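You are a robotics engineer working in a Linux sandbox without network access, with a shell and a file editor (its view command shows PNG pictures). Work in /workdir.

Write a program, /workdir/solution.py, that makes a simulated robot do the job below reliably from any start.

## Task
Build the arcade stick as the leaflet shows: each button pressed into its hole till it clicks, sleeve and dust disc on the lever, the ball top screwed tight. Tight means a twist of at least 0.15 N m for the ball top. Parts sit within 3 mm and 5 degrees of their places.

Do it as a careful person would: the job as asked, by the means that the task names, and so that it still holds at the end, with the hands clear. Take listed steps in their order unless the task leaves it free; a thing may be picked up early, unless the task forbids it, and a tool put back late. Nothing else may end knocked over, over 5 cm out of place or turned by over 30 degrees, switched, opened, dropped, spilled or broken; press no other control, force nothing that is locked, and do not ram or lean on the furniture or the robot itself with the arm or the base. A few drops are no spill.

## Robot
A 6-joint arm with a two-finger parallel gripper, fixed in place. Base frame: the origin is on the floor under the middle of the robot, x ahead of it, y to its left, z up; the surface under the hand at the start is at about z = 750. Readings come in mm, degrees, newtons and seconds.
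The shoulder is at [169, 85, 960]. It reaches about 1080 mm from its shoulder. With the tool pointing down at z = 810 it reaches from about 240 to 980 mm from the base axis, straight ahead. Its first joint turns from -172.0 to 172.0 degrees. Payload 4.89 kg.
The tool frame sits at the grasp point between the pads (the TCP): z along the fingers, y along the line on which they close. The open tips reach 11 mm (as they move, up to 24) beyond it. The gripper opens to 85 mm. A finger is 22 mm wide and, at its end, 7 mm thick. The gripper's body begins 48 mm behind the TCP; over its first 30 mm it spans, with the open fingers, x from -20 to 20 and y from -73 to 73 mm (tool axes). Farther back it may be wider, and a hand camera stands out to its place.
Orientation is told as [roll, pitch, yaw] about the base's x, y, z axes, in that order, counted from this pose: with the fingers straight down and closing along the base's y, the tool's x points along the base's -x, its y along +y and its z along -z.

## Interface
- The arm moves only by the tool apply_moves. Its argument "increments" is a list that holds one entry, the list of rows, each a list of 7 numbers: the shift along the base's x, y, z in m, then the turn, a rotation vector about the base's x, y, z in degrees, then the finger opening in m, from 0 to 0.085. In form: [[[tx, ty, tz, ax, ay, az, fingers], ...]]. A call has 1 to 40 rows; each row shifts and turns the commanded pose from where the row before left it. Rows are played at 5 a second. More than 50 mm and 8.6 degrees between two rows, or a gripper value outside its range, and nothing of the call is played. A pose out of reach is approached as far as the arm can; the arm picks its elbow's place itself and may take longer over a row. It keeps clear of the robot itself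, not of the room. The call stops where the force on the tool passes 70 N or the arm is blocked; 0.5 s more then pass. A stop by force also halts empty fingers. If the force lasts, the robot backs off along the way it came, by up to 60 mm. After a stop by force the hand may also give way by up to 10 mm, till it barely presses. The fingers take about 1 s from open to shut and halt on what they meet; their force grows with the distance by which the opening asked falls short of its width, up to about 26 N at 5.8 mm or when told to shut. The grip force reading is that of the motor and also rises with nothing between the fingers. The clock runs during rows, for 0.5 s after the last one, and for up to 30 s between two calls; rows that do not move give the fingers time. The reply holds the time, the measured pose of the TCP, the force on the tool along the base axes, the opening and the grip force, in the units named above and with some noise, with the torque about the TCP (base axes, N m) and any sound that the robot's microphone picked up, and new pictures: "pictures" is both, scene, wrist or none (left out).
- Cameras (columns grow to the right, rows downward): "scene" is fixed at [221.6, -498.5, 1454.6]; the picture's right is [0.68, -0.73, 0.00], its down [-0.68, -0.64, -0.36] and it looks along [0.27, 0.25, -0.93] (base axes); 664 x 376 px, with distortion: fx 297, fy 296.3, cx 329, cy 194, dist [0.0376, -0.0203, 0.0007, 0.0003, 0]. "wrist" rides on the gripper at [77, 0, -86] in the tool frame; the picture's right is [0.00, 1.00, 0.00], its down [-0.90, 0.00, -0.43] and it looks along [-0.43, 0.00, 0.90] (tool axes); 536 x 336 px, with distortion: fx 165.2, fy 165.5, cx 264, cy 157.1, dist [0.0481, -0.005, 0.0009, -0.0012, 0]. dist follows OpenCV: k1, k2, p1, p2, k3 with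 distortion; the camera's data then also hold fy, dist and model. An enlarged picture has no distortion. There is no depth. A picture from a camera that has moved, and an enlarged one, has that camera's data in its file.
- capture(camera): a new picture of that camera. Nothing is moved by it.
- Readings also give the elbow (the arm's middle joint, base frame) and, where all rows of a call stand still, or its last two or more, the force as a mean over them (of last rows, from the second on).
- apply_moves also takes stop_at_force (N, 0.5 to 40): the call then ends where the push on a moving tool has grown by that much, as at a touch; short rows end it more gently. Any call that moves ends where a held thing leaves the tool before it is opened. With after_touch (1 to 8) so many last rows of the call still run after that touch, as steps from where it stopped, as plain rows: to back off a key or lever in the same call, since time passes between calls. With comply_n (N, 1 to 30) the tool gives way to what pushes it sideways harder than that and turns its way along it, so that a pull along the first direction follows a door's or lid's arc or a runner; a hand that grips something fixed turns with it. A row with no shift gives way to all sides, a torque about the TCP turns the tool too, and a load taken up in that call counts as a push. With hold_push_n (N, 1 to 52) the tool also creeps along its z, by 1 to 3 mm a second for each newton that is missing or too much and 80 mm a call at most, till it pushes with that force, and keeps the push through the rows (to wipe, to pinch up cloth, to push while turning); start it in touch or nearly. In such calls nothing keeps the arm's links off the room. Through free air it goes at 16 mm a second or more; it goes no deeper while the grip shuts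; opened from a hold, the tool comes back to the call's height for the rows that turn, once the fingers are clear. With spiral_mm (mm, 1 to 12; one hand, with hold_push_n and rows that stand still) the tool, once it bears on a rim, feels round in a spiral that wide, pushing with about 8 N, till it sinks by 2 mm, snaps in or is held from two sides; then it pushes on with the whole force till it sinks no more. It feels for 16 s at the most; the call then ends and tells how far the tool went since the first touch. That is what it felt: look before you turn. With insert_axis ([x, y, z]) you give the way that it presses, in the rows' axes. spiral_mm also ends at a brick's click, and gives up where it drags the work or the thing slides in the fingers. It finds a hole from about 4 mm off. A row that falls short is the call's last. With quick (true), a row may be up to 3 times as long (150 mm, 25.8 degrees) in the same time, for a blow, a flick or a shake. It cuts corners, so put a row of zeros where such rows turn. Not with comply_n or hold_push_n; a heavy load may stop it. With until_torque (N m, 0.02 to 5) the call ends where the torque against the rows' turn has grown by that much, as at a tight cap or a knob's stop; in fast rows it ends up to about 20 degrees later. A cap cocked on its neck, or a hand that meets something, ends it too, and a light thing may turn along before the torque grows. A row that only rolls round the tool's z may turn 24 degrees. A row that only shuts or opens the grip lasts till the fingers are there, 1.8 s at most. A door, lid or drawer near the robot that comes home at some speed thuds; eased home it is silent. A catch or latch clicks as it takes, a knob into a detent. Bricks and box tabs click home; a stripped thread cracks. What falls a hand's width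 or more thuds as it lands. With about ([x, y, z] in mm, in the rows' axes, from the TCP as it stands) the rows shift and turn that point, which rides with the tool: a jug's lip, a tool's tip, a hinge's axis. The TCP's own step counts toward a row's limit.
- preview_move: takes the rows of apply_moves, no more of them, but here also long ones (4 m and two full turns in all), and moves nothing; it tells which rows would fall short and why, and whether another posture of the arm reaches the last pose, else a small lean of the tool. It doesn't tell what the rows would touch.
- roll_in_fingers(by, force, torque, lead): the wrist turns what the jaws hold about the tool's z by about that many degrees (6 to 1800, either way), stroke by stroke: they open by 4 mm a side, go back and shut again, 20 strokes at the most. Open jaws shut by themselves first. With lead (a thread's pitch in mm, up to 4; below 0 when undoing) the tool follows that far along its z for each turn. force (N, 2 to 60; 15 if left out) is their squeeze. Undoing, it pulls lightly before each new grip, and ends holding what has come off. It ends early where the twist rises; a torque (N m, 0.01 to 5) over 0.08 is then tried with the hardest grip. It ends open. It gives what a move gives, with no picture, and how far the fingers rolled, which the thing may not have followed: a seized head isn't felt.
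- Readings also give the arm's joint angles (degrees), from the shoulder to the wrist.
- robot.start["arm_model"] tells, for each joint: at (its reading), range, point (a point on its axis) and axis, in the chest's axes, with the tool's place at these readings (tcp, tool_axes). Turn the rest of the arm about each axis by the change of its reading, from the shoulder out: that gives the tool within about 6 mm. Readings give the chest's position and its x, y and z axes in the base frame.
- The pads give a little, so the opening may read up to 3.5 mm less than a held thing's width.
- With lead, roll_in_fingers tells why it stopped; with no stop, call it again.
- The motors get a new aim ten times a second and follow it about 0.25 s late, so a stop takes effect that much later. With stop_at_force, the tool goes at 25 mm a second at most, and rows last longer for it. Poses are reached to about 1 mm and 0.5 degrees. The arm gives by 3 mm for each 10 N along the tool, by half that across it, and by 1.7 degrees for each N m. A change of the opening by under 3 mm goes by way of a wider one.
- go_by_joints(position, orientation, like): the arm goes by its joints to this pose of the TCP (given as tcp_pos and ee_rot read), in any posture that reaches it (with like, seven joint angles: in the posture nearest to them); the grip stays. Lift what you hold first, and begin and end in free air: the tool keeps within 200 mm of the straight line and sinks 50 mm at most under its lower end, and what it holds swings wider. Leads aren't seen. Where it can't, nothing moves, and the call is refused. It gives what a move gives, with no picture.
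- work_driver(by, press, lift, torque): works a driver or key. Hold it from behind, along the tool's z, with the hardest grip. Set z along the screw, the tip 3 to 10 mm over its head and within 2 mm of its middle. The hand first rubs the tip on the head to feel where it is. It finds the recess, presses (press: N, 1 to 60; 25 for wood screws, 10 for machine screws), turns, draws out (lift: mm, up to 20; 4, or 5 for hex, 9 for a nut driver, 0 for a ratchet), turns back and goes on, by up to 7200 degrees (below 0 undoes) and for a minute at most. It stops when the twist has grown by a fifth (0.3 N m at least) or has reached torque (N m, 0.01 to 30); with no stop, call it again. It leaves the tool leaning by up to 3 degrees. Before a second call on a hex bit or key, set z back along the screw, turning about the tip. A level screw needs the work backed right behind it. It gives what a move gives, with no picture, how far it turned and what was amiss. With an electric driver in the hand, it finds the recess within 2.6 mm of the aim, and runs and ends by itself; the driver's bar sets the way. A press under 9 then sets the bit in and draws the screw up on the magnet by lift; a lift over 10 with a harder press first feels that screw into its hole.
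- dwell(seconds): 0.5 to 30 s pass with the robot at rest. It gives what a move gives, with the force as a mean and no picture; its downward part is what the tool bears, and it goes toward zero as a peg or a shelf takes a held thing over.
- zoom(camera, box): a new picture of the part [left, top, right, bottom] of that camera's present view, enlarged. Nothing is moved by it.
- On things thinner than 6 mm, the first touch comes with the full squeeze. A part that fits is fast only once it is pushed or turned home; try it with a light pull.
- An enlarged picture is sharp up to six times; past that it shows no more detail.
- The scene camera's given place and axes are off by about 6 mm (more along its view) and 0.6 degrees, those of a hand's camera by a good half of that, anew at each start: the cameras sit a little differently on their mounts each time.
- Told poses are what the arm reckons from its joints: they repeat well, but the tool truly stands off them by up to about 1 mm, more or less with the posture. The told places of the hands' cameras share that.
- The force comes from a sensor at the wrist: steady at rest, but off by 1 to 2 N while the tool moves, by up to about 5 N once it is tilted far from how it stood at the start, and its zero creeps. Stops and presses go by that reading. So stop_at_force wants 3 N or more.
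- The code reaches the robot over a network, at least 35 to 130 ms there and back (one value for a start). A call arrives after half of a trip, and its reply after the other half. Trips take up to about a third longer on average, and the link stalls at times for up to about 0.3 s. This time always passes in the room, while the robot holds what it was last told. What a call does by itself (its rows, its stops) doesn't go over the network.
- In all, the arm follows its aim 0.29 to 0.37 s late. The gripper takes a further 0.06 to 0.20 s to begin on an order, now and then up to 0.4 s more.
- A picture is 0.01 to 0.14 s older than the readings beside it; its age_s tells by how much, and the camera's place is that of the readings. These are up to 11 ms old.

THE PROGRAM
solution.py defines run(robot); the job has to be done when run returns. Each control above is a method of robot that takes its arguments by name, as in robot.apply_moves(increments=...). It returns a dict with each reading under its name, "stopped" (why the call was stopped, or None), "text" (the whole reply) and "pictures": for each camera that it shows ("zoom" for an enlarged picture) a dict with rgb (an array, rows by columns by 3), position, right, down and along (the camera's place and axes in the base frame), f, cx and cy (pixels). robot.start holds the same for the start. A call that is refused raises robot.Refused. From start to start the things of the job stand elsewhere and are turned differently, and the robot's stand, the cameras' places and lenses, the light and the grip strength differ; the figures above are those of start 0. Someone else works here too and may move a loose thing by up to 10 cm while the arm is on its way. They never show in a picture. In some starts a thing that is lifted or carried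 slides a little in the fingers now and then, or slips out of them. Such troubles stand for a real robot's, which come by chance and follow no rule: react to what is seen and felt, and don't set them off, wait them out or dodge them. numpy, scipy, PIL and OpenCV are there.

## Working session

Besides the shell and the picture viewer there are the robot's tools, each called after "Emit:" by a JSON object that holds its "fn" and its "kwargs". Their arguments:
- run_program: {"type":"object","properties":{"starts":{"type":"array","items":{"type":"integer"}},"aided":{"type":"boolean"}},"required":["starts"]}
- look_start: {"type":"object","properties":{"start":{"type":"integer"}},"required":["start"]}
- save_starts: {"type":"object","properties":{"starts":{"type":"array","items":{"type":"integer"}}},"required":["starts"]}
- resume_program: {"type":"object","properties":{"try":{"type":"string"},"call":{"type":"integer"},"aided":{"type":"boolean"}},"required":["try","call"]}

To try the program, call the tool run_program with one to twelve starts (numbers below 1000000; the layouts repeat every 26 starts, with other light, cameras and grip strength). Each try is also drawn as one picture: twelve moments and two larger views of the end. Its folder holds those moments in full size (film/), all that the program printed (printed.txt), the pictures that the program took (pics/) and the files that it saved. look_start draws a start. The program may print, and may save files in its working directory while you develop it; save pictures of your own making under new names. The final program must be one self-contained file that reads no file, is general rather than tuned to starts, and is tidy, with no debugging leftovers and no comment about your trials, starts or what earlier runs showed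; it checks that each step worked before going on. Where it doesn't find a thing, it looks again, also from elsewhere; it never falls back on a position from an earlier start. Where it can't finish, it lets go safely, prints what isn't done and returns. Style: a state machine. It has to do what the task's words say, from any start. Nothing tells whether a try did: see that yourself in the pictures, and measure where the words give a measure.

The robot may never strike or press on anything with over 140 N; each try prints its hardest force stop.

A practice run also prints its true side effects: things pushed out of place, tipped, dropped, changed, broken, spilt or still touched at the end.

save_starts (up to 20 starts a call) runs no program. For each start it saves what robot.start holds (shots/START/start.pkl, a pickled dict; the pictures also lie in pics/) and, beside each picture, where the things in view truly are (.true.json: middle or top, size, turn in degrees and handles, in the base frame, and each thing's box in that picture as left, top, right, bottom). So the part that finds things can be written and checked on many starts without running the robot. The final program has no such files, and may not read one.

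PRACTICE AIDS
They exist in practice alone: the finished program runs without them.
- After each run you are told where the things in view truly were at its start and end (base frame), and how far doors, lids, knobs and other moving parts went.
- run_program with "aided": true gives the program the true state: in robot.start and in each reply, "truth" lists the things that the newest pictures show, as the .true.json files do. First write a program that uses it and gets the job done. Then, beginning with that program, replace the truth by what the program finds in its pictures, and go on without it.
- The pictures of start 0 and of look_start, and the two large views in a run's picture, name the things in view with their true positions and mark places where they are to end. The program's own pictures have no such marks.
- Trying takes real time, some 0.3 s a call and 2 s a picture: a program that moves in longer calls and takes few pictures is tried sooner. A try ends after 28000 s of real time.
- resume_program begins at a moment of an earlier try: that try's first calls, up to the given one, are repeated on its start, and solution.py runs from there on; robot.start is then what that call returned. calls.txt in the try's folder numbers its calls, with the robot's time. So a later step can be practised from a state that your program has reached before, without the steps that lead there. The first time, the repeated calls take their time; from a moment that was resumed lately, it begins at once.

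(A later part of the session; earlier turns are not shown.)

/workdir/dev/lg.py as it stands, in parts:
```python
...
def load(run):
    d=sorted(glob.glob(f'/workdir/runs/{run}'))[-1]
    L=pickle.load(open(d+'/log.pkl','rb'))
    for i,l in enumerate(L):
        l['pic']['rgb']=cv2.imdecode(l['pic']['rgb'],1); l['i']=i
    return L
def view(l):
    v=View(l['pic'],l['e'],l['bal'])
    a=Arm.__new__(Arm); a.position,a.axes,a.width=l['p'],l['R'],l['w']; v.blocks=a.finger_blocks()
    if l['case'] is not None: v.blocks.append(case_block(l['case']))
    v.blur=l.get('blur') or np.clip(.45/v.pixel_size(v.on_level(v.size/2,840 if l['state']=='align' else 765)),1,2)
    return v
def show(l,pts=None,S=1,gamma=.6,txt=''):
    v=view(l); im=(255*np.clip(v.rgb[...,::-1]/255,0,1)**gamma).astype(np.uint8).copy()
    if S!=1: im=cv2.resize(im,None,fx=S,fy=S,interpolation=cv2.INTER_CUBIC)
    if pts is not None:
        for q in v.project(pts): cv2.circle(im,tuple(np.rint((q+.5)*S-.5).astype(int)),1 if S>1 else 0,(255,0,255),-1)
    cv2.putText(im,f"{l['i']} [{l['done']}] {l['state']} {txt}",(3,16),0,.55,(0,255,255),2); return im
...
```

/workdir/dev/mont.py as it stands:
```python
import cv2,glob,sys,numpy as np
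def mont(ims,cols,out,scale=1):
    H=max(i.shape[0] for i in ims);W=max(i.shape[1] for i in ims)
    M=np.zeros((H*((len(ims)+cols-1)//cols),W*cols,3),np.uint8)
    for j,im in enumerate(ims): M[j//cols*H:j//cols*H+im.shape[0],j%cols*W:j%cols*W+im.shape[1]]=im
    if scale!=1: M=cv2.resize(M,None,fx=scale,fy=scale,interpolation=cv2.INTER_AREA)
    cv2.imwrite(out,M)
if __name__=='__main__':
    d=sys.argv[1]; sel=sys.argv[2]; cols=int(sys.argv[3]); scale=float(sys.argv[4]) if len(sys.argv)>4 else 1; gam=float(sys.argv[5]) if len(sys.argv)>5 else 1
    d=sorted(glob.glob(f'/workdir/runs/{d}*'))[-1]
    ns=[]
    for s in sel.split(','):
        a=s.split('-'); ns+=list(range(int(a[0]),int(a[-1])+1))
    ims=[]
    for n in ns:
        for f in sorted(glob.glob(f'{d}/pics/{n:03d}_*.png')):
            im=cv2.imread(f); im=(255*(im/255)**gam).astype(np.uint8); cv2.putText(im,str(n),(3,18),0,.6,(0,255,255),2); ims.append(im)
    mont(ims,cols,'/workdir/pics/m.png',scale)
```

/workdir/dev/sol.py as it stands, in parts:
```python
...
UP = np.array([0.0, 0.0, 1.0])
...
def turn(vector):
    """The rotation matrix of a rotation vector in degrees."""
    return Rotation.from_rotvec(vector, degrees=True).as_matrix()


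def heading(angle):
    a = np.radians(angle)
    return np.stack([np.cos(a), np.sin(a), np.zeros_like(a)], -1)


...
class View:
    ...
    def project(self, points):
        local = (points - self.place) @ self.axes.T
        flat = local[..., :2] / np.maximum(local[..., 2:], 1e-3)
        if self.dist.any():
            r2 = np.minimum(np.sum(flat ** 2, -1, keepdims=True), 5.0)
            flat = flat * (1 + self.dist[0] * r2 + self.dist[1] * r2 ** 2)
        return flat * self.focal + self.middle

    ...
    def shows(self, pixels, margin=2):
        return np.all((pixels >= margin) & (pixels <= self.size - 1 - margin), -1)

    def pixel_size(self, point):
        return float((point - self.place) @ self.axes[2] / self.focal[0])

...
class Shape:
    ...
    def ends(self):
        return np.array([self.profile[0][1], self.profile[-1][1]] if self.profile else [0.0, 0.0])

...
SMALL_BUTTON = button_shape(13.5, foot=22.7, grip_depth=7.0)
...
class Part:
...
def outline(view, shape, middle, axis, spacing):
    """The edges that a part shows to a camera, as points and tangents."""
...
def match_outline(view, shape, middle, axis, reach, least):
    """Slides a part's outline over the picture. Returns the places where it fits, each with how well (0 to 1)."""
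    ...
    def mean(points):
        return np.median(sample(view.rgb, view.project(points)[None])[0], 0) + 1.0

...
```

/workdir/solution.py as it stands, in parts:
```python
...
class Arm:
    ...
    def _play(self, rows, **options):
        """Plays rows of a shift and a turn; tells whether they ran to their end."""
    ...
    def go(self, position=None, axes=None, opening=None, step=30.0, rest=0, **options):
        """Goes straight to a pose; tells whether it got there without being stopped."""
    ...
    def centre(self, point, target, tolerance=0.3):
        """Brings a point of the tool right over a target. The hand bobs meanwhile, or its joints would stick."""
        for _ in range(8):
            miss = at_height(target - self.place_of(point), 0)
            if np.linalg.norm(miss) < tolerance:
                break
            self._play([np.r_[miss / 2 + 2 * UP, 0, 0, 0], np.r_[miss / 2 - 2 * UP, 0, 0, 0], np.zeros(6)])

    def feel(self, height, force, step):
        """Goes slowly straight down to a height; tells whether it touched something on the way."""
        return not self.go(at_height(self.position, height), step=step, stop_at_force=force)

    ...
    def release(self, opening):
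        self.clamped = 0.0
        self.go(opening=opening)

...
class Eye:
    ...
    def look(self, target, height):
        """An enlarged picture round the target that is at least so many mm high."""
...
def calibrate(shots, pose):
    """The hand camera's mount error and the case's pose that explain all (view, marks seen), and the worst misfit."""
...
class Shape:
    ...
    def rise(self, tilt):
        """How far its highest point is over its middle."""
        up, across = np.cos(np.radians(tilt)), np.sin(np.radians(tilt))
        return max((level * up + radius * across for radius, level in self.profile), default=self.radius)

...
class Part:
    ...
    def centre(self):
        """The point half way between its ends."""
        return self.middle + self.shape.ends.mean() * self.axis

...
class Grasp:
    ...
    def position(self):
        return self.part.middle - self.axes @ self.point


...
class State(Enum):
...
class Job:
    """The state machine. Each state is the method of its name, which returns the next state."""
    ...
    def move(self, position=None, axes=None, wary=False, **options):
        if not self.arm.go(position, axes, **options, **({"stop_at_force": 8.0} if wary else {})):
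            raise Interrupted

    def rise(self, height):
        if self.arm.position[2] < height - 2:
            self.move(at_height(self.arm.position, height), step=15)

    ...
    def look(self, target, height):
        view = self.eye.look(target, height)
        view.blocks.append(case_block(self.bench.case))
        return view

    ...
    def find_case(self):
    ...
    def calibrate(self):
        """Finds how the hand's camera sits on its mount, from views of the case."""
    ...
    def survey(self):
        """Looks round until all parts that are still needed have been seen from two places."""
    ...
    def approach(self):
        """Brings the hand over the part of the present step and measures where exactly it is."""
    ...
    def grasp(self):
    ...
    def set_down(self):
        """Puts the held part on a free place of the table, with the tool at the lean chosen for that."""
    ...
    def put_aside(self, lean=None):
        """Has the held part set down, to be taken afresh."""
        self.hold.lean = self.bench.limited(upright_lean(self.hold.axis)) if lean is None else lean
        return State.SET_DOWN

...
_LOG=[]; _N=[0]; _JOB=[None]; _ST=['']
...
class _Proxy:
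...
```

```bash
cd /workdir && sed -n 331,570p src/g_job.py; cat dev/trace.py dev/lg.py dev/build.sh
```

```text
    def grasp(self):
        arm, bench, plan = self.arm, self.bench, self.plan
        part, position = plan.part, plan.position
        self.move(position + 28 * UP, plan.axes, wary=True, step=10)
        arm.centre(plan.point, part.middle, 0.5)
        flat = part.middle[2] - bench.floor(part.middle) < 2.5
        if arm.feel(position[2] - 3.5 * flat, force=4.0, step=2.0 if flat else 4.0) and arm.position[2] > position[2] + 2:
            self.note_bump()
            self.rise(position[2] + HOVER)
            return State.APPROACH
        point = (part.middle - arm.position) @ arm.axes
        arm.clamp()
        if not (arm.width > 10 if plan.rough else abs(arm.width - plan.width) < 3):
            arm.release(plan.width + GAP)
            self.rise(position[2] + HOVER)
            return State.APPROACH
        bench.parts.remove(part)
        self.hold = Hold(point * [1, plan.rough, 1], part.axis @ arm.axes)
        if plan.rough:
            self.hold.lean = upright_lean(UP @ arm.axes)
        elif part.tilt > UPRIGHT or (part.shape is BALL and not self.thread_known):
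            self.hold.lean = bench.limited(upright_lean(self.hold.axis))
        if part.shape is BALL and np.linalg.norm(part.middle - self.seat) < 13:
            return State.UNSCREW
        self.rise(bench.carry_height)
        return self.resume()

    def note_bump(self):
        """Remembers that a finger met something unseen on its way down."""
        arm = self.arm
        side = np.sign(np.cross(arm.axes[:, 1], UP) @ arm.reply["wrist_torque"])
        tip = arm.place_of([0, side * (arm.width / 2 + 6), tip_length(arm.width)])
        self.bench.bumps.append((tip, 3.0, tip[2] + 2))
        self.bench.tried.append(arm.axes)

    def set_down(self):
        """Puts the held part on a free place of the table, with the tool at the lean chosen for that."""
        arm, bench, hold, shape = self.arm, self.bench, self.hold, self.shape
        leaning, opening = attitude(tilt_and_yaw(arm.axes)[1], hold.lean or 0.0), arm.width + GAP
        places = bench.free_places()[:12:3] + shape.drop(angle_between(leaning @ hold.axis, UP)) * UP
        plans = [(*bench.plan_setting(hold.point, place, opening, leaning), place) for place in places]
        _, axes, _, place = min(plans, key=lambda plan: plan[0])
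        position = place - axes @ hold.point
        self.travel(at_height(position, bench.carry_height), axes)
        if not arm.feel(position[2] + 12, force=4.0, step=5.0):
            arm.feel(position[2] - 5, force=3.0, step=1.5)
        if arm.position[2] > position[2] + 6:
            bench.bumps.append((place, 15.0, arm.position[2] - position[2] + bench.table))
        part = Part(self.kind, at_height(arm.place_of(hold.point), place[2]), arm.axes @ hold.axis)
        self.let_go(opening)
        self.rise(arm.position[2] + HOVER)
        self.thread_known = False
        if part.tilt > 25 and shape is not BALL:
            return State.SEARCH
        bench.parts.append(replace(part, middle=at_height(part.middle, bench.table + shape.foot), axis=UP))
        self.left_at = None
        return State.STUDY_BALL if shape is BALL else State.APPROACH

    def study_ball(self):
        """Looks at the ball from low down on all sides for its thread; if that shows nowhere, it stands on it."""
        arm, bench, ball = self.arm, self.bench, self.bench.parts[-1]
        for yaw in np.arange(-150.0, 151.0, 60.0):
            axes = attitude(arm.outward(ball.middle) + yaw, 25)
            positions = ball.middle - axes @ [0, 0, 45] + np.arange(0.0, 60.0, 10.0)[:, None] * UP
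            costs = bench.strain(positions, np.tile(axes, (len(positions), 1, 1)), 85, ball) + np.arange(len(positions))
            if costs.min() > 20:
                continue
            self.travel(positions[costs.argmin()], axes, opening=85)
            bench.parts.remove(ball)
            self.left_at, ball = ball.middle, self.measure(ball)
            if ball is None:
                return State.SEARCH
            bench.parts.append(ball)
            self.left_at = None
            if ball.tilt > 1:
                break
        self.thread_known = True
        return State.APPROACH

    # ---- fitting a part

    def let_go(self, opening):
        self.left_at, self.hold = self.arm.place_of(self.hold.point), None
        self.arm.release(opening)

    def put_aside(self, lean=None):
        """Has the held part set down, to be taken afresh."""
        self.hold.lean = self.bench.limited(upright_lean(self.hold.axis)) if lean is None else lean
        return State.SET_DOWN

    def align(self):
        """Brings the held part over its place and measures both the case and the part."""
        arm, bench, hold = self.arm, self.bench, self.hold
        upright = turn(swing(arm.axes @ hold.axis, UP)) @ arm.axes
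        cost, axes, lift = bench.plan_setting(hold.point, self.seat, arm.width + GAP - 3, upright)
        if np.isinf(cost):
            return self.put_aside()
        planned = self.seat
        self.travel(at_height(planned - axes @ hold.point, bench.carry_height), axes)
        if not self.track_case(self.look(planned + 15 * unit(axes[:, 0] * [1, 1, 0]), 130)):
            return State.FIND_CASE
        expected = Part(self.kind, arm.place_of(hold.point), arm.axes @ hold.axis)
        part = find_held(self.look(expected.middle, 60), expected, arm.axes)
        if part.share < 0.5:
            return self.put_aside()
        hold.point = (part.middle - arm.position) @ arm.axes
        if angle_between(part.axis, expected.axis) > 2.5:
            hold.axis = part.axis @ arm.axes
            return State.ALIGN
        if np.linalg.norm(self.seat - planned) > 10 or np.linalg.norm(part.middle - expected.middle) > 3:
            return State.ALIGN
        self.setting = (axes, lift)
        return State.LOWER

    def lower(self):
        """Lowers the part into its hole or onto the lever, and lets go of it there."""
        arm, bench, shape = self.arm, self.bench, self.shape
        axes, lift = self.setting
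        seated = self.seat - axes @ self.hold.point
        rim = {SLEEVE: SHAFT_HEIGHT, DISC: SHAFT_HEIGHT, BALL: LEVER_HEIGHT}.get(shape, 0)
        mouth = seated[2] + bench.panel + rim + shape.foot - self.seat[2]
        bottom = seated[2] + max(lift, 1.5)
        entered = max(mouth - (2.3 if shape is BALL else 4), bottom + 1)
        self.move(at_height(seated, mouth + (13 if shape.bore else 4)), axes, wary=True, step=12, rest=1)
        arm.centre(self.hold.point, self.seat)
        arm.feel(bottom, force=9.0, step=2.0)
        if arm.position[2] > entered:
            arm.spiral(3.0, 8.0)
        if arm.position[2] > entered:
            self.rise(bench.carry_height)
            if self.visits[State.LOWER] % 2:
                return State.ALIGN
            return self.put_aside(min(bench.LEANS) if shape is BALL else None)
        if shape is BALL:
            return State.SCREW
        self.let_go(arm.width + GAP - 3)
        self.rise(mouth + 20)
        return State.PRESS if self.kind in BUTTONS else State.CHECK

    def press(self):
        """Presses the button home with the shut fingers."""
        arm, bench = self.arm, self.bench
        tip = UP * tip_length(0)
        top = at_height(self.seat, bench.panel + BUTTON_TOP)
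        axes = bench.plan_setting(tip, top + 2 * UP, 0, attitude(tilt_and_yaw(arm.axes)[1]))[1]
        self.travel(top + tip + 28 * UP, axes, opening=0)
        clicked = False
        for force in (5.0, 12.0, 20.0):
            touched = arm.feel(top[2] + tip[2] - 2 - 0.4 * force, force=force, step=2.0)
            clicked = arm.heard("snap", "click")
            if clicked or not touched:
                break
            self.move(arm.position + 5 * UP)
        self.rise(bench.carry_height)
        return self.advance() if clicked else State.CHECK

    def screw(self):
        arm = self.arm
        self.left_at, self.hold = self.seat, None
        for _ in range(6):
            arm.roll(720, TIGHT)
            if arm.stopped:
                break
        self.tight = "torque asked" in (arm.stopped or "")
        arm.release(2 * BALL.radius + GAP)
        self.rise(self.bench.carry_height + 20)
        return State.CHECK

    def unscrew(self):
        """Takes the ball off the lever, however far it has gone on."""
        arm, self.tight = self.arm, False
        for _ in range(6):
            arm.roll(-720, 2 * TIGHT)
            if abs(arm.width - 2 * BALL.radius) < 3:
                arm.clamp()
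                self.move(arm.position + 12 * UP, wary=True, step=2.0)
                self.rise(self.bench.carry_height)
                return self.put_aside(0.0)
        self.let_go(2 * BALL.radius + GAP)
        return State.CHECK

    def check(self):
        """Looks whether the part is in its place."""
        arm, bench = self.arm, self.bench
        axes = attitude(tilt_and_yaw(arm.axes)[1])
        stand = at_height(self.seat, bench.carry_height + 20)
        self.travel(stand, axes if arm.reaches(stand, axes) else attitude(arm.outward(stand)), opening=85)
        if not self.track_case(self.look(self.seat + 15 * arm.axes[:, 0], 150)):
            return State.FIND_CASE
        view = self.look(self.seat, 70)
        part = fit_outline([view], Part(self.kind, self.seat, UP), np.diag([0.7, 0.7, 4.0]), reaches=(3.0, 1.5, 0.7))
        if part.share > 0.55 and np.linalg.norm(part.middle - self.seat) < 2 and kind_by_colour(view, part) == self.kind:
            return self.judge(part)
        return State.SEARCH

    # ---- ends

    def recover(self):
        """Gets the hand clear after an interruption, and sees whether it still holds its part."""
        arm = self.arm
        slipped = self.hold and not arm.clamped
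        if not slipped:
            self.bench.tried.append(arm.axes)
        self.move(arm.position + 20 * UP, step=8, rest=10)
        if not slipped:
            return State.FIND_CASE
        if arm.width > 8:
            arm.clamp()
            return self.put_aside(upright_lean(UP @ arm.axes))
        self.let_go(20)
        return State.CHECK

    def inspect(self):
        """Takes the hand away and looks the finished stick over."""
        view = self.look_over_case(self.bench.case, 230)
        self.track_case(view)
        for step, (kind, _) in enumerate(STEPS):
            if not SHAPES[kind].bore and kind_by_colour(view, Part(kind, self.bench.seat(step), UP)) != kind:
                print(f"Not seen in the last look: {describe(step)}.")
        return State.END

    def give_up(self):
        if self.hold:
            self.set_down()
        self.rise(TABLE_Z + 200)
        return State.END


def describe(step):
    kind, place = STEPS[step]
    name = dict(sleeve="lever sleeve", disc="dust disc", ball="ball top").get(kind, f"{kind} button")
    return f"step {step + 1}, the {name} at {place[0]:.0f}, {place[1]:.0f} mm on the case"


def run(robot):
    Job(robot).run()


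# ======== development tracing (not part of the final program)
import pickle as _pickle
np.set_printoptions(precision=1, suppress=True, linewidth=220)
_LOG=[]; _N=[0]; _JOB=[None]; _ST=['']
_DROP=@DROP@   # chance of a deliberate drop per step: buttons, lever parts
def _short(x):
    if isinstance(x,Part): return f"{x.kind}{x.middle.round(1)}t{x.tilt:.0f}b{bearing(x.axis):.0f}s{x.share:.2f}"
    if isinstance(x,Grasp): return f"grasp(c{x.cost:.1f} {_short(x.axes)} {x.point} w{x.width:.0f}{' ROUGH'*x.rough})"
    if isinstance(x,(list,tuple)): return '['+', '.join(_short(y) for y in x)+']'
    if isinstance(x,float): return f"{x:.2f}"
    if isinstance(x,np.ndarray) and x.shape==(3,3):
        t,y=tilt_and_yaw(x); return f"yaw{y:.0f}lean{upright_lean(UP@x):.0f}"
    return str(x)
class _Proxy:
    def __init__(s,r):
        s._r=r; s.start=r.start; s.Refused=r.Refused
        s.rng=np.random.default_rng(int(r.start['pictures']['wrist']['rgb'].sum())); s.plan={}
    def _drop(s,k):
        j=_JOB[0]
        if not(j and j.hold and _ST[0]=='align' and j.arm.clamped and j.arm.position[2]>j.bench.carry_height-3): return
        d=j.bench.done
        if d not in s.plan:
            far=np.linalg.norm((j.arm.position-j.seat)[:2])
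            s.plan[d]=s.rng.uniform(0,far) if s.rng.random()<_DROP[d>9] else None
        if s.plan[d] is None: return
        rows=k['increments'][0]
        for i,row in enumerate(rows):
            s.plan[d]-=1000*np.hypot(row[0],row[1])
            if s.plan[d]<0:
                s.plan[d]=None
                k['increments']=[[r[:6]+[(j.arm.width+25)/1000] if n>=i-1 else r for n,r in enumerate(rows[:i+3])]+[[0]*6+[(j.arm.width+25)/1000]]*3+[[0]*7]*7]
                print('   FORCED DROP left the tool'); return
    def __getattr__(s,n):
        f=getattr(s._r,n)
        def g(**k):
            if n=='apply_moves' and max(_DROP): s._drop(k)
            try: r=f(**k)
            except s.Refused as e: print('   REFUSED',n,e); raise
            _N[0]+=1
            h=[l[7:] for l in r['text'].splitlines() if l.startswith('heard')]
            if 'spiral_mm' in k: print('   SPIRAL',[l[-30:] for l in r['text'].splitlines() if 'first touch' in l])
            if r.get('stopped') or h or n=='roll_in_fingers' or 'spiral_mm' in k:
                why=str(r.get('stopped')).replace('stopped in ','').replace('the force on the tool changed by as much as was asked','TOUCH').split('; the commanded')[0]
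                print(f"   #{_N[0]} {n[:4]} p={np.array(r['tcp_pos'])} w={r['grip_width']} F={np.array(r['contact_force'])} {why[:(200 if n!='apply_moves' else 50)]} {h or ''}")
            if n=='zoom':
                j=_JOB[0]; a=j.arm; p=dict(r['pictures']['zoom']); p['rgb']=cv2.imencode('.png',p['rgb'])[1]
                _LOG.append(dict(n=_N[0],pic=p,p=a.position.copy(),R=a.axes.copy(),w=a.width,state=_ST[0],done=j.bench.done,case=j.bench.case,hold=j.hold and (j.hold.point.copy(),j.hold.axis.copy()),e=j.eye.mount_error,bal=j.eye.balance,truth=r.get('truth'),parts=[(q.kind,q.middle.copy(),q.axis.copy()) for q in j.bench.parts]))
            return r
        return g
_look=Eye.look
def _look2(self,target,height):
    v=_look(self,target,height); _LOG[-1].update(blur=v.blur,target=np.array(target),height=height); return v
Eye.look=_look2
def _wrap_state(name):
    f=getattr(Job,name)
    def g(self):
        _JOB[0]=self; _ST[0]=name; b=self.bench
        print(f"[{b.done}] {name} #{_N[0]} t={self.arm.reply['time']:.0f} pic={len(_LOG)}")
        r=f(self)
        if name=='survey': print('   ',' '.join(f"{p.kind}{p.share:.2f}" for p in b.parts))
        if name=='find_case': print('   ',b.case)
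        if name=='calibrate': print('   ',self.eye.mount_error,b.case)
        if name=='approach' and r is State.GRASP: print('   ',_short(self.plan))
        if name in('grasp','align') and self.hold: print('    hold',self.hold.point,f'up-lean {upright_lean(self.hold.axis):.0f}',self.hold.lean,'w',self.arm.width,_short(self.setting) if name=='align' else '')
        if name=='set_down': print('    at',self.arm.position,_short(self.arm.axes))
        return r
    setattr(Job,name,g)
for _s in State:
    if hasattr(Job,_s.name.lower()): _wrap_state(_s.name.lower())
def _wrap_fn(name,states,fmt):
    f=globals()[name]
    def g(*a,**k):
        r=f(*a,**k)
        if _ST[0] in states: print('     ',name,fmt(a,r))
        return r
    globals()[name]=g
def _wrap_m(name,fmt):
    f=getattr(Job,name)
    def g(*a):
        r=f(*a); print('     ',name,fmt(a,r)); return r
    setattr(Job,name,g)
_wrap_m('measure',lambda a,r:_short(r))
def _fp(a,r):
    _LOG[-1].setdefault('found',[]).append((r.kind,r.middle,r.axis,r.share,len(a[0])))
    return f"pic{len(_LOG)-1} x{len(a[0])} {_short(a[1])} -> {_short(r)}"
_wrap_fn('find_pose',('search',),_fp)
_wrap_fn('fit_case',('align','find_case','check','inspect'),lambda a,r:f"d={r[0]-a[1]} share={r[2]:.2f}")
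_wrap_fn('search_case',('find_case','calibrate'),lambda a,r:_short(r))
_wrap_fn('find_held',('align',),lambda a,r:f"d={(r.middle-a[1].middle)@a[2]} turn={swing(a[1].axis,r.axis)@a[2][:,1]:.1f} share={r.share:.2f}")
_wrap_fn('fit_outline',('check',),lambda a,r:f"d={r.middle-a[1].middle} share={r.share:.2f}")
_run=run
def run(robot):
    try: _run(_Proxy(robot))
    finally:
        _pickle.dump(_LOG,open('log.pkl','wb'))
        print('END done',_JOB[0].bench.done,'calls',_N[0],'pics',len(_LOG),'t',_JOB[0].arm.reply['time'])
        print(' '*4000)
import sys,glob,pickle,cv2,numpy as np
sys.path.insert(0,'/workdir/dev')
from sol import *
from mont import mont
np.set_printoptions(precision=2,suppress=True,linewidth=200)
def load(run):
    d=sorted(glob.glob(f'/workdir/runs/{run}'))[-1]
    L=pickle.load(open(d+'/log.pkl','rb'))
    for i,l in enumerate(L):
        l['pic']['rgb']=cv2.imdecode(l['pic']['rgb'],1); l['i']=i
    return L
def view(l):
    v=View(l['pic'],l['e'],l['bal'])
    a=Arm.__new__(Arm); a.position,a.axes,a.width=l['p'],l['R'],l['w']; v.blocks=a.finger_blocks()
    if l['case'] is not None: v.blocks.append(case_block(l['case']))
    v.blur=l.get('blur') or np.clip(.45/v.pixel_size(v.on_level(v.size/2,840 if l['state']=='align' else 765)),1,2)
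    return v
def show(l,pts=None,S=1,gamma=.6,txt=''):
    v=view(l); im=(255*np.clip(v.rgb[...,::-1]/255,0,1)**gamma).astype(np.uint8).copy()
    if S!=1: im=cv2.resize(im,None,fx=S,fy=S,interpolation=cv2.INTER_CUBIC)
    if pts is not None:
        for q in v.project(pts): cv2.circle(im,tuple(np.rint((q+.5)*S-.5).astype(int)),1 if S>1 else 0,(255,0,255),-1)
    cv2.putText(im,f"{l['i']} [{l['done']}] {l['state']} {txt}",(3,16),0,.55,(0,255,255),2); return im
if __name__=='__main__':
    L=load(sys.argv[1]); ns=[]
    for s in sys.argv[2].split(','):
        a=s.split('-'); ns+=list(range(int(a[0]),int(a[-1])+1))
    mont([show(L[n]) for n in ns if n<len(L)],int(sys.argv[3]),'/workdir/pics/m.png',float(sys.argv[4]) if len(sys.argv)>4 else 1)
#!/bin/bash
cd /workdir; cat src/*.py > dev/sol.py; python3 -m pyflakes dev/sol.py 2>/dev/null
if [ "$1" = t ]; then (cat dev/sol.py; sed "s/@DROP@/(${2:-0,0})/" dev/trace.py) > solution.py; fi
if [ "$1" = f ]; then cp dev/sol.py solution.py; fi
```

```bash
cd /workdir && grep -n "" runs/014_start31/printed.txt | awk -F: '$1>0' | sed -n '/\[11\] approach/,$p' | head -50 | cut -c1-200
```

```text
261:[11] approach #580 t=1386 pic=147
262:      measure disc[831.2 263.2 763.2]t0b0s0.91
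263:    grasp(c0.1 yaw-24lean-0 [ 0.   0.  17.4] w38)
264:[11] grasp #584 t=1394 pic=148
265:    hold [ 0.1 -0.  16.9] up-lean 0 None w 38.1 
266:[11] align #588 t=1402 pic=148
267:   FORCED DROP left the tool
268:   #589 appl p=[718.8 300.3 885.6] w=0.0 F=[ 1.1 -0.6 -0.2] None ['thud']
269:[11] recover #589 t=1407 pic=148
270:[11] check #591 t=1412 pic=148
271:      fit_case d=[ 0.1 -0.3  0.1 -0. ] share=0.93
272:      fit_outline d=[ 0.2  0.1 -0.7] share=0.24
273:[11] search #594 t=1415 pic=150
274:      find_pose pic151 x1 disc[775.5 286.3 750.3]t0b0s0.99 -> disc[775.5 286.6 749.8]t2b-167s0.93
275:      find_pose pic152 x2 disc[775.5 286.6 749.8]t2b-167s0.93 -> disc[775.4 286.6 750. ]t1b-166s0.87
276:[11] approach #600 t=1424 pic=153
277:      measure disc[775.6 286.5 750.3]t0b0s0.83
278:    grasp(c6.0 yaw12lean-0 [ 0.   0.  21.4] w38)
279:[11] grasp #603 t=1437 pic=154
280:[11] approach #608 t=1448 pic=154
281:      measure disc[775.4 286.8 750.3]t0b0s0.84
282:    grasp(c6.0 yaw12lean-0 [ 0.   0.  21.4] w38)
283:[11] grasp #610 t=1450 pic=155
284:[11] approach #616 t=1462 pic=155
285:      measure disc[775.6 287.1 750.3]t0b0s0.83
286:    grasp(c6.0 yaw12lean-0 [ 0.   0.  21.4] w38)
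287:[11] grasp #618 t=1464 pic=156
288:[11] approach #626 t=1480 pic=156
289:      measure disc[774.9 291.5 750.3]t0b0s0.83
290:    grasp(c6.0 yaw12lean-0 [ 0.   0.  21.4] w38)
291:[11] grasp #628 t=1482 pic=157
292:   #635 appl p=[774.7 290.8 770.5] w=50.3 F=[ 1.  -0.1  1.4] row 18: TOUCH 
293:[11] approach #638 t=1500 pic=157
294:      measure disc[774.5 294.1 750.3]t0b0s0.82
295:    grasp(c6.0 yaw12lean-0 [ 0.   0.  21.4] w38)
296:[11] grasp #640 t=1502 pic=158
297:   #642 appl p=[774.8 294.4 770.3] w=50.3 F=[ 0.8 -0.1  0.6] row 18: TOUCH 
298:[11] approach #645 t=1513 pic=158
299:      measure disc[773.8 298.9 750.4]t0b0s0.85
300:    grasp(c6.0 yaw12lean-0 [ 0.   0.  21.4] w38)
301:[11] grasp #647 t=1515 pic=159
302:   #649 appl p=[774.  298.9 770.4] w=50.3 F=[ 0.5 -0.4  0.9] row 18: TOUCH 
303:[11] approach #652 t=1526 pic=159
304:      measure disc[773.7 302.3 750.4]t0b0s0.86
305:    grasp(c6.0 yaw12lean-0 [ 0.   0.  21.4] w38)
306:[11] grasp #654 t=1528 pic=160
307:   #656 appl p=[773.1 302.4 770.3] w=50.3 F=[ 0.8 -0.4  1.1] row 18: TOUCH 
308:[11] approach #659 t=1539 pic=160
309:      measure disc[772.8 307.  750.3]t0b0s0.85
310:    grasp(c6.0 yaw12lean-0 [ 0.   0.  21.4] w38)
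```

```bash
cd /workdir && sed -n '/\[1\] approach/,$p' runs/014_start32/printed.txt | head -70 | cut -c1-200
```

```text
[1] approach #68 t=113 pic=27
      measure white[340.6 778.3 772.4]t0b0s0.78
    grasp(c0.4 yaw102lean8 [ 1.3  0.  16.7] w27)
[1] grasp #72 t=120 pic=28
    hold [ 1.9  0.  16.6] up-lean 8 None w 26.4 
[1] align #79 t=133 pic=28
   FORCED DROP left the tool
[1] recover #81 t=140 pic=28
[1] check #83 t=144 pic=28
      fit_case d=[ 0.5 -0.2  0.5 -0. ] share=0.94
      fit_outline d=[0.3 0.1 0.2] share=0.49
[1] search #86 t=146 pic=30
      find_pose pic31 x1 white[488.1 553.6 822.9]t0b0s0.75 -> white[486.9 552.3 822.8]t7b-54s0.63
      find_pose pic32 x2 white[486.9 552.3 822.8]t7b-54s0.63 -> white[488.3 556.6 802.3]t10b174s0.57
      find_pose pic33 x1 white[508.3 479.9 806. ]t180b-90s0.65 -> white[503.5 474.  807.3]t145b-93s0.00
      find_pose pic34 x1 white[463.4 479.3 822.9]t0b0s0.55 -> white[459.6 479.1 807.7]t156b-77s0.00
      find_pose pic36 x1 white[492.7 555.  822.9]t0b0s0.67 -> white[492.  553.5 822.7]t7b-36s0.55
      find_pose pic37 x2 white[492.  553.5 822.7]t7b-36s0.55 -> white[486.  561.1 791.2]t154b113s0.25
      find_pose pic38 x1 white[549.8 525.8 813.7]t85b45s0.66 -> white[571.5 535.1 819.6]t39b47s0.00
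      find_pose pic39 x1 white[530.8 544.9 813.7]t85b45s0.59 -> white[513.9 529.4 805.4]t160b81s0.00
      find_pose pic41 x1 white[756.7 469.7 763.7]t85b150s0.73 -> white[774.5 460.8 761.4]t100b-26s0.39
      find_pose pic42 x1 white[480.3 598.7 813.7]t85b-135s0.52 -> white[476.3 601.7 813.4]t88b-134s0.31
      find_pose pic43 x1 white[754.3 638.1 763.7]t85b-60s0.50 -> white[769.7 644.3 759.8]t112b135s0.00
      find_pose pic46 x1 white[602.6 772.4 763.7]t85b135s0.47 -> white[611.9 781.  764.7]t73b127s0.18
      find_pose pic47 x1 white[350.9 817.7 756. ]t180b-90s0.47 -> white[349.  821.9 755.9]t169b124s0.30
      find_pose pic48 x1 white[717.8 646.1 763.7]t85b-60s0.45 -> white[675.  641.4 757.2]t138b-135s0.55
      find_pose pic49 x2 white[675.  641.4 757.2]t138b-135s0.55 -> white[666.6 652.8 755.3]t138b-135s0.56
      find_pose pic50 x1 white[557.4 961.1 763.7]t85b-15s0.62 -> white[580.6 960.  770.6]t32b46s0.00
      find_pose pic51 x1 white[618.9 789.4 763.7]t85b135s0.53 -> white[625.6 801.9 757.9]t128b-18s0.00
      find_pose pic52 x1 white[664.9 812.2 763.7]t85b135s0.52 -> white[630.4 788.7 761.6]t101b-56s0.00
      find_pose pic55 x1 white[491.9 530.5 806. ]t180b-90s0.51 -> white[500.5 530.7 817.2]t68b-176s0.00
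      find_pose pic56 x1 white[604.9 769.1 763.7]t85b120s0.50 -> white[626.5 786.3 761.7]t101b-57s0.00
      find_pose pic57 x1 white[718.6 642.5 763.7]t85b-60s0.45 -> white[665.9 650.3 757.1]t138b-135s0.68
      find_pose pic58 x2 white[665.9 650.3 757.1]t138b-135s0.68 -> white[665.5 652.9 755.6]t138b-135s0.62
[1] approach #128 t=296 pic=59
      measure white[663.2 660.1 752.7]t144b-134s0.68
[1] approach #132 t=312 pic=60
      measure white[669.3 655.  752. ]t143b-135s0.71
[1] approach #134 t=314 pic=61
      measure None
[1] search #136 t=316 pic=62
      find_pose pic63 x1 white[640.7 834.3 763.7]t85b150s0.54 -> white[656.4 818.  762.8]t94b-34s0.42
      find_pose pic64 x1 white[791.9 630.3 763.7]t85b-60s0.47 -> white[767.2 643.  759.9]t112b131s0.00
      find_pose pic65 x1 white[598.1 625.9 763.7]t85b-45s0.43 -> white[598.9 623.8 763.3]t88b-43s0.31
      find_pose pic67 x1 white[528.5 834.9 763.7]t85b30s0.61 -> white[532.9 830.2 760.7]t104b-143s0.46
      find_pose pic68 x2 white[532.9 830.2 760.7]t104b-143s0.46 -> white[565.8 842.  759.5]t97b122s0.00
      find_pose pic69 x1 white[501.2 559.3 822.9]t0b0s0.50 -> white[491.3 554.6 806.1]t157b147s0.47
      find_pose pic70 x2 white[491.3 554.6 806.1]t157b147s0.47 -> white[485.5 558.  793.4]t154b131s0.35
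      find_pose pic71 x1 white[594.6 574.5 763.7]t85b-135s0.49 -> white[589.6 569.5 755.5]t157b84s0.00
      find_pose pic73 x1 white[491.7 563.6 822.9]t0b0s0.64 -> white[492.4 565.2 822.5]t3b-159s0.57
      find_pose pic74 x2 white[492.4 565.2 822.5]t3b-159s0.57 -> white[488.2 556.4 802. ]t2b79s0.60
      find_pose pic75 x1 white[589.2 579.9 763.7]t85b-135s0.48 -> white[588.7 555.8 771.7]t11b-139s0.00
      find_pose pic76 x1 white[429.3 652.6 763.7]t85b-120s0.46 -> white[426.  645.7 763.1]t89b45s0.46
      find_pose pic77 x2 white[426.  645.7 763.1]t89b45s0.46 -> white[410.7 657.8 772.9]t101b49s0.00
      find_pose pic80 x1 white[480.7 542.  822.9]t0b0s0.54 -> white[480.4 543.7 821.5]t4b118s0.44
      find_pose pic81 x1 white[779.5 487.6 763.7]t85b30s0.54 -> white[791.  498.8 769.7]t41b44s0.00
      find_pose pic82 x1 white[746.9 471.5 756. ]t180b-90s0.52 -> white[744.4 474.  755.9]t176b103s0.30
      find_pose pic83 x1 white[593.7 880.8 763.7]t85b-15s0.56 -> white[554.1 864.5 756.9]t139b-152s0.71
      find_pose pic84 x2 white[554.1 864.5 756.9]t139b-152s0.71 -> white[547.5 809.  792.8]t41b27s0.00
      find_pose pic85 x1 white[604.5 919.1 763.7]t85b-15s0.53 -> white[588.1 901.2 763.8]t80b62s0.00
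      find_pose pic86 x1 white[775.2 710.8 763.7]t85b-45s0.44 -> white[733.  719.6 762.4]t95b71s0.00
      find_pose pic89 x1 white[743.1 471.3 756. ]t180b-90s0.54 -> white[781.9 479.1 771.3]t38b10s0.00
      find_pose pic90 x1 white[475.2 549.5 822.9]t0b0s0.54 -> white[485.2 553.6 806.9]t149b30s0.36
      find_pose pic91 x1 white[773.8 474.8 763.7]t85b-45s0.44 -> white[792.7 496.6 769.8]t41b40s0.00
      find_pose pic92 x1 white[630.1 798.3 763.7]t85b135s0.54 -> white[613.7 781.9 764.4]t73b126s0.17
      find_pose pic93 x1 white[667.7 782.1 763.7]t85b-45s0.53 -> white[622.9 791.5 764.9]t80b130s0.21
      find_pose pic94 x1 white[871.  744.  763.7]t85b-60s0.49 -> white[898.8 794.7 759.7]t114b35s0.00
      find_pose pic97 x1 white[495.9 523.3 806. ]t180b-90s0.47 -> white[507.6 528.4 807.5]t141b23s0.00
      find_pose pic98 x1 white[722.3 675.3 763.7]t85b120s0.47 -> white[764.  646.5 766.4]t62b-45s0.24
      find_pose pic99 x1 white[596.7 257.9 763.7]t85b45s0.46 -> white[601.4 253.5 761.2]t101b-135s0.49
```

```bash
cd /workdir && ls runs/014_start32 runs/014_start32/film | head -30; python3 dev/lg.py 014_start32 29-48 5 0.55
```

```text
runs/014_start32:
calls.txt
film
film.png
log.pkl
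pics
printed.txt
solution.py

runs/014_start32/film:
00_0s.png
01_48s.png
02_97s.png
03_184s.png
04_303s.png
05_489s.png
06_724s.png
07_901s.png
08_1114s.png
09_1459s.png
10_1810s.png
11_2199s.png
```

View /workdir/pics/m.png

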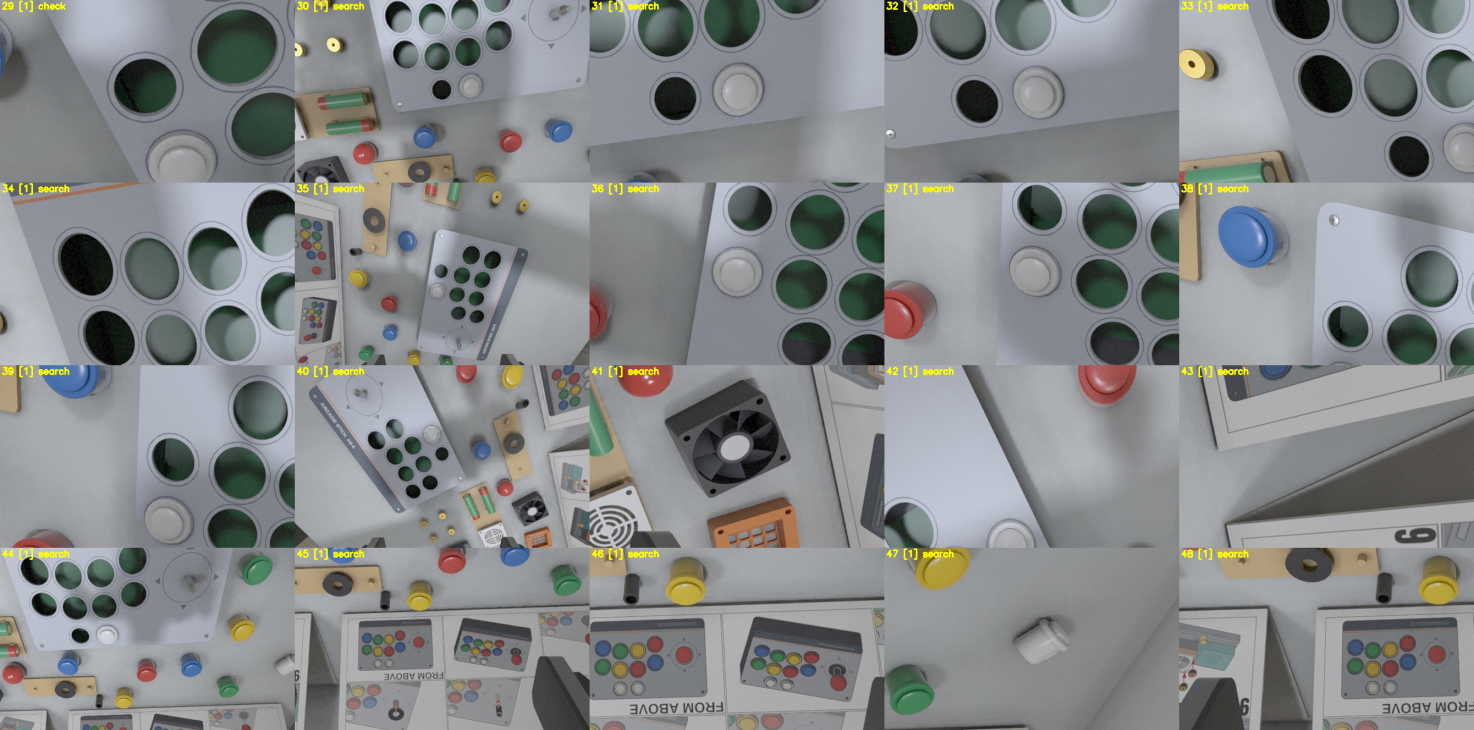

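```bash
cd /workdir && cat > dev/t1.py <<'E'
from lg import *
L=load('014_start32')
# all pictures in which the true place is seen
P=np.array([347,828,763.])
ims=[]
for l in L:
    v=view(l); q=v.project(P)
    if l['i']>28 and v.shows(q,30) and v.pixel_size(P)<.45: print(l['i'],l['state'],round(v.pixel_size(P),2),[(f[1].round(0),round(f[3],2)) for f in l.get('found',[])])
l=L[47]; v=view(l)
res=[]
for yaw in np.arange(0,360,7.5):
  for t in (80,85,90,95):
    ax=turn(t*heading(yaw))@UP
    mid=P-SMALL_BUTTON.ends.mean()*ax
    m=match_outline(v,SMALL_BUTTON,mid,ax,25,.1)
    if m: res.append((m[0][0],t,yaw,m[0][1],ax))
res.sort(key=lambda r:-r[0])
for r in res[:5]: print(r[:4])
s,t,yaw,mid,ax=res[0]
pts,_=outline(v,SMALL_BUTTON,mid,ax,1.)
c=np.rint(v.project(mid)).astype(int)
S=5
a=show(l,None,S,1); b=show(l,pts,S,1)
ef=np.hypot(*v.edge_field); e=cv2.resize(cv2.cvtColor((ef*255).astype(np.uint8),cv2.COLOR_GRAY2BGR),None,fx=S,fy=S)
cr=lambda im: im[(c[1]-70)*S:(c[1]+70)*S,(c[0]-70)*S:(c[0]+70)*S]
mont([cr(a),cr(b),cr(e)],3,'/workdir/pics/m.png',.7)
E
python3 dev/t1.py
```

```text
47 search 0.41 [(array([349., 822., 756.]), np.float64(0.3))]
380 search 0.44 [(array([352., 828., 757.]), np.float64(0.34))]
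(0.42681774497032166, 85, np.float64(277.5), array([338.37, 826.35, 763.74]))
(0.4240398705005646, 80, np.float64(285.0), array([338.61, 826.02, 764.47]))
(0.39550089836120605, 95, np.float64(0.0), array([350.43, 811.85, 762.26]))
(0.3943749666213989, 95, np.float64(262.5), array([338.22, 828.88, 762.26]))
(0.381509393453598, 80, np.float64(180.0), array([351.13, 834.47, 764.47]))
```

View /workdir/pics/m.png

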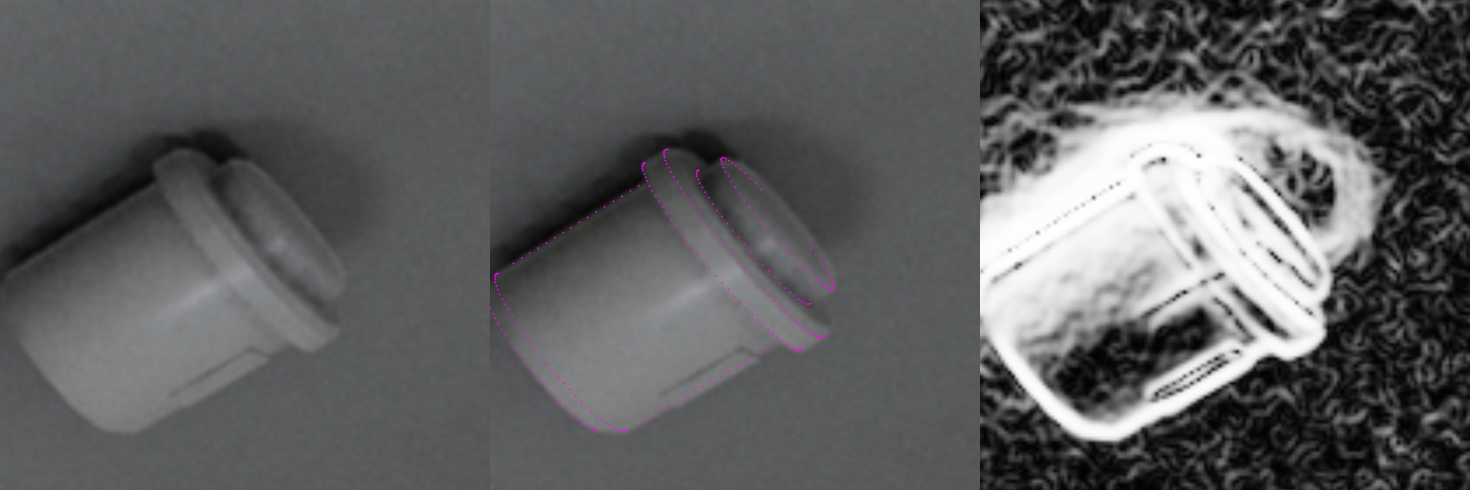

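```bash
cd /workdir && python3 dev/lg.py 014_start31 150-157,165,166 5 0.55; grep -n "" runs/014_start31/calls.txt | sed -n '604,612p' | cut -c1-250; sed -n '/\[11\] search/,/\[11\] align/p' runs/014_start34/printed.txt | head -12 | cut -c1-160
```

```text
604:604 1438.7 s apply_moves
605:605 1443.0 s apply_moves
606:606 1445.1 s apply_moves
607:607 1447.0 s apply_moves
608:608 1448.3 s apply_moves
609:609 1450.1 s apply_moves
610:610 1450.2 s zoom
611:611 1451.6 s apply_moves
612:612 1452.9 s apply_moves
[11] search #444 t=1007 pic=121
      find_pose pic122 x1 disc[772.9 311.7 750.6]t0b0s0.88 -> disc[771.5 311.7 751.4]t41b175s0.41
      find_pose pic124 x1 disc[767.2 313.2 750.6]t0b0s0.83 -> disc[767.1 312.4 752.8]t8b174s0.48
      find_pose pic125 x2 disc[767.1 312.4 752.8]t8b174s0.48 -> disc[765.5 312.8 762.7]t4b-135s0.70
[11] approach #454 t=1025 pic=126
      measure disc[765.9 312.6 763.6]t0b0s0.91
    grasp(c0.4 yaw-30lean8 [ 1.3  0.  17.6] w38)
[11] grasp #458 t=1044 pic=127
    hold [ 1.2 -0.  17.5] up-lean 8 None w 37.6 
[11] align #465 t=1058 pic=127
```

View /workdir/pics/m.png

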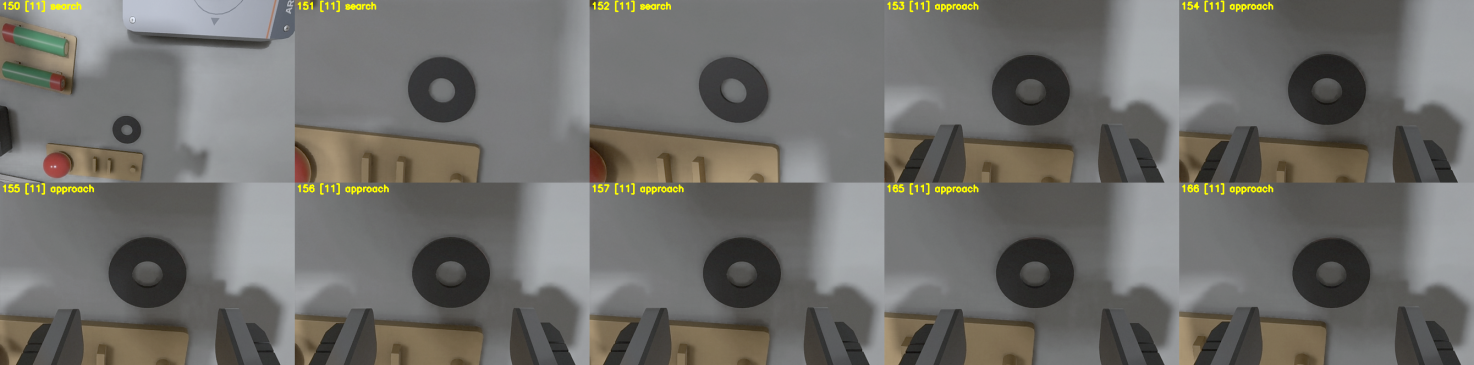

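```bash
cd /workdir && cat > dev/x_disc.py <<'E'

# ======== experiment: pinching the flat disc
def run(robot):
    r=_Proxy(robot); j=Job(r); a=j.arm; b=j.bench
    try:
        j.find_case(); j.calibrate(); j.survey(); b.done=11; b.__class__.filled=property(lambda s:0)
        while j.approach() is not State.GRASP: pass
        j.grasp(); j.put_aside(); j.set_down()
        def truth():
            j.look(b.parts[-1].middle,90)
            return [np.array(t.get('middle',t.get('top'))) for t in _LOG[-1]['truth'] if 'disc' in str(t.get('name',t))][:1]
        for name,op,extra,shut in (('A',50,0,0),('B',43,0,0),('D',50,2,0),('D2',43,2,0),('E',43,0,36),('E2',43,2,35),('C',46,None,0)):
            for _ in range(4):
                if j.approach() is State.GRASP: break
            p=j.plan; part=p.part
            j.move(p.position+20*UP,p.axes,opening=op,step=10); a.centre(p.point,part.middle,.4)
            t=a.feel(p.position[2]-6,force=4.0,step=2.0); z=a.position[2]
            if extra: a.go(a.position-extra*UP,rest=1)
            f0=a.reply['contact_force']
            if extra is None:
                a._play(np.zeros((5,6)),hold_push_n=6); a.opening=0; a._play(np.zeros((8,6)),hold_push_n=6)
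            else: a.go(opening=shut); a.go(rest=2)
            print('XX',name,'touch',t,z,'F0',f0,'then z',a.position[2],'w',a.width,'F',a.reply['contact_force'],a.reply['gripper_force'])
            j.look(part.middle,50)
            a.go(a.position+15*UP,step=5,rest=2); print('XX   lifted w',a.width,a.stopped,truth())
            j.look(part.middle,50)
            a.feel(z-3,force=3.0,step=2.0); a.release(50); j.rise(z+45); print('XX   after',truth(),part.middle)
    finally:
        _pickle.dump(_LOG,open('log.pkl','wb')); print(_LOG[-1]['truth'][:1]); print(' '*4000)
E
dev/build.sh t; cat dev/x_disc.py >> solution.py
```

```text
(no output)
```

Emit:
{"fn": "run_program", "kwargs": {"starts": [5], "aided": true}}

```text
start 5: the program ran to its end; ended at 302 s after 207 calls; force stops 0; side effects: none; picture: runs/015_start5/film.png
truly, at the start (base frame, mm): arcade stick case middle [534.0, 320.0, 792.0], turned -169.0 degrees; lever sleeve middle [603.0, 508.0, 762.0], turned -164.0 degrees; dust disc middle [832.0, 263.0, 764.0], turned -83.0 degrees; blue arcade button middle [760.0, 318.0, 766.0], turned -95.0 degrees; red arcade button middle [849.0, 621.0, 766.0], turned -1.0 degrees; yellow arcade button middle [824.0, 566.0, 766.0], turned 3.0 degrees; green arcade button middle [768.0, 661.0, 766.0], turned 16.0 degrees; red arcade button middle [763.0, 253.0, 766.0], turned 41.0 degrees; yellow arcade button middle [742.0, 393.0, 766.0], turned -15.0 degrees; green arcade button middle [721.0, 455.0, 766.0], turned -85.0 degrees; blue arcade button middle [803.0, 497.0, 766.0], turned -179.0 degrees; small white button middle [798.0, 373.0, 764.0], turned -91.0 degrees; small white button middle [646.0, 494.0, 764.0],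 turned -27.0 degrees; ball top middle [839.0, 206.0, 772.0], turned -83.0 degrees; thumb nut middle [575.0, 179.0, 756.0], turned -90.0 degrees; thumb nut middle [575.0, 129.0, 756.0], turned -90.0 degrees
truly, at the end (base frame, mm): arcade stick case middle [534.0, 320.0, 792.0], turned -169.0 degrees; lever sleeve middle [603.0, 508.0, 762.0], turned -164.0 degrees; dust disc middle [701.0, 357.0, 751.0], turned -56.0 degrees; blue arcade button middle [760.0, 318.0, 766.0], turned -95.0 degrees; red arcade button middle [849.0, 621.0, 766.0], turned -1.0 degrees; yellow arcade button middle [824.0, 566.0, 766.0], turned 3.0 degrees; green arcade button middle [768.0, 661.0, 766.0], turned 16.0 degrees; red arcade button middle [763.0, 253.0, 766.0], turned 41.0 degrees; yellow arcade button middle [742.0, 393.0, 766.0], turned -15.0 degrees; green arcade button middle [721.0, 455.0, 766.0], turned -85.0 degrees; blue arcade button middle [803.0, 497.0, 766.0], turned -179.0 degrees; small white button middle [798.0, 373.0, 764.0], turned -91.0 degrees; small white button middle [646.0, 494.0, 764.0], turned -27.0 degrees; ball top middle [839.0, 206.0, 772.0], turned -83.0 degrees; lever parts holder middle [833.0, 252.0, 757.0], turned -83.0 degrees; round cell middle [696.0, 171.0, 764.0], turned -90.0 degrees
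```

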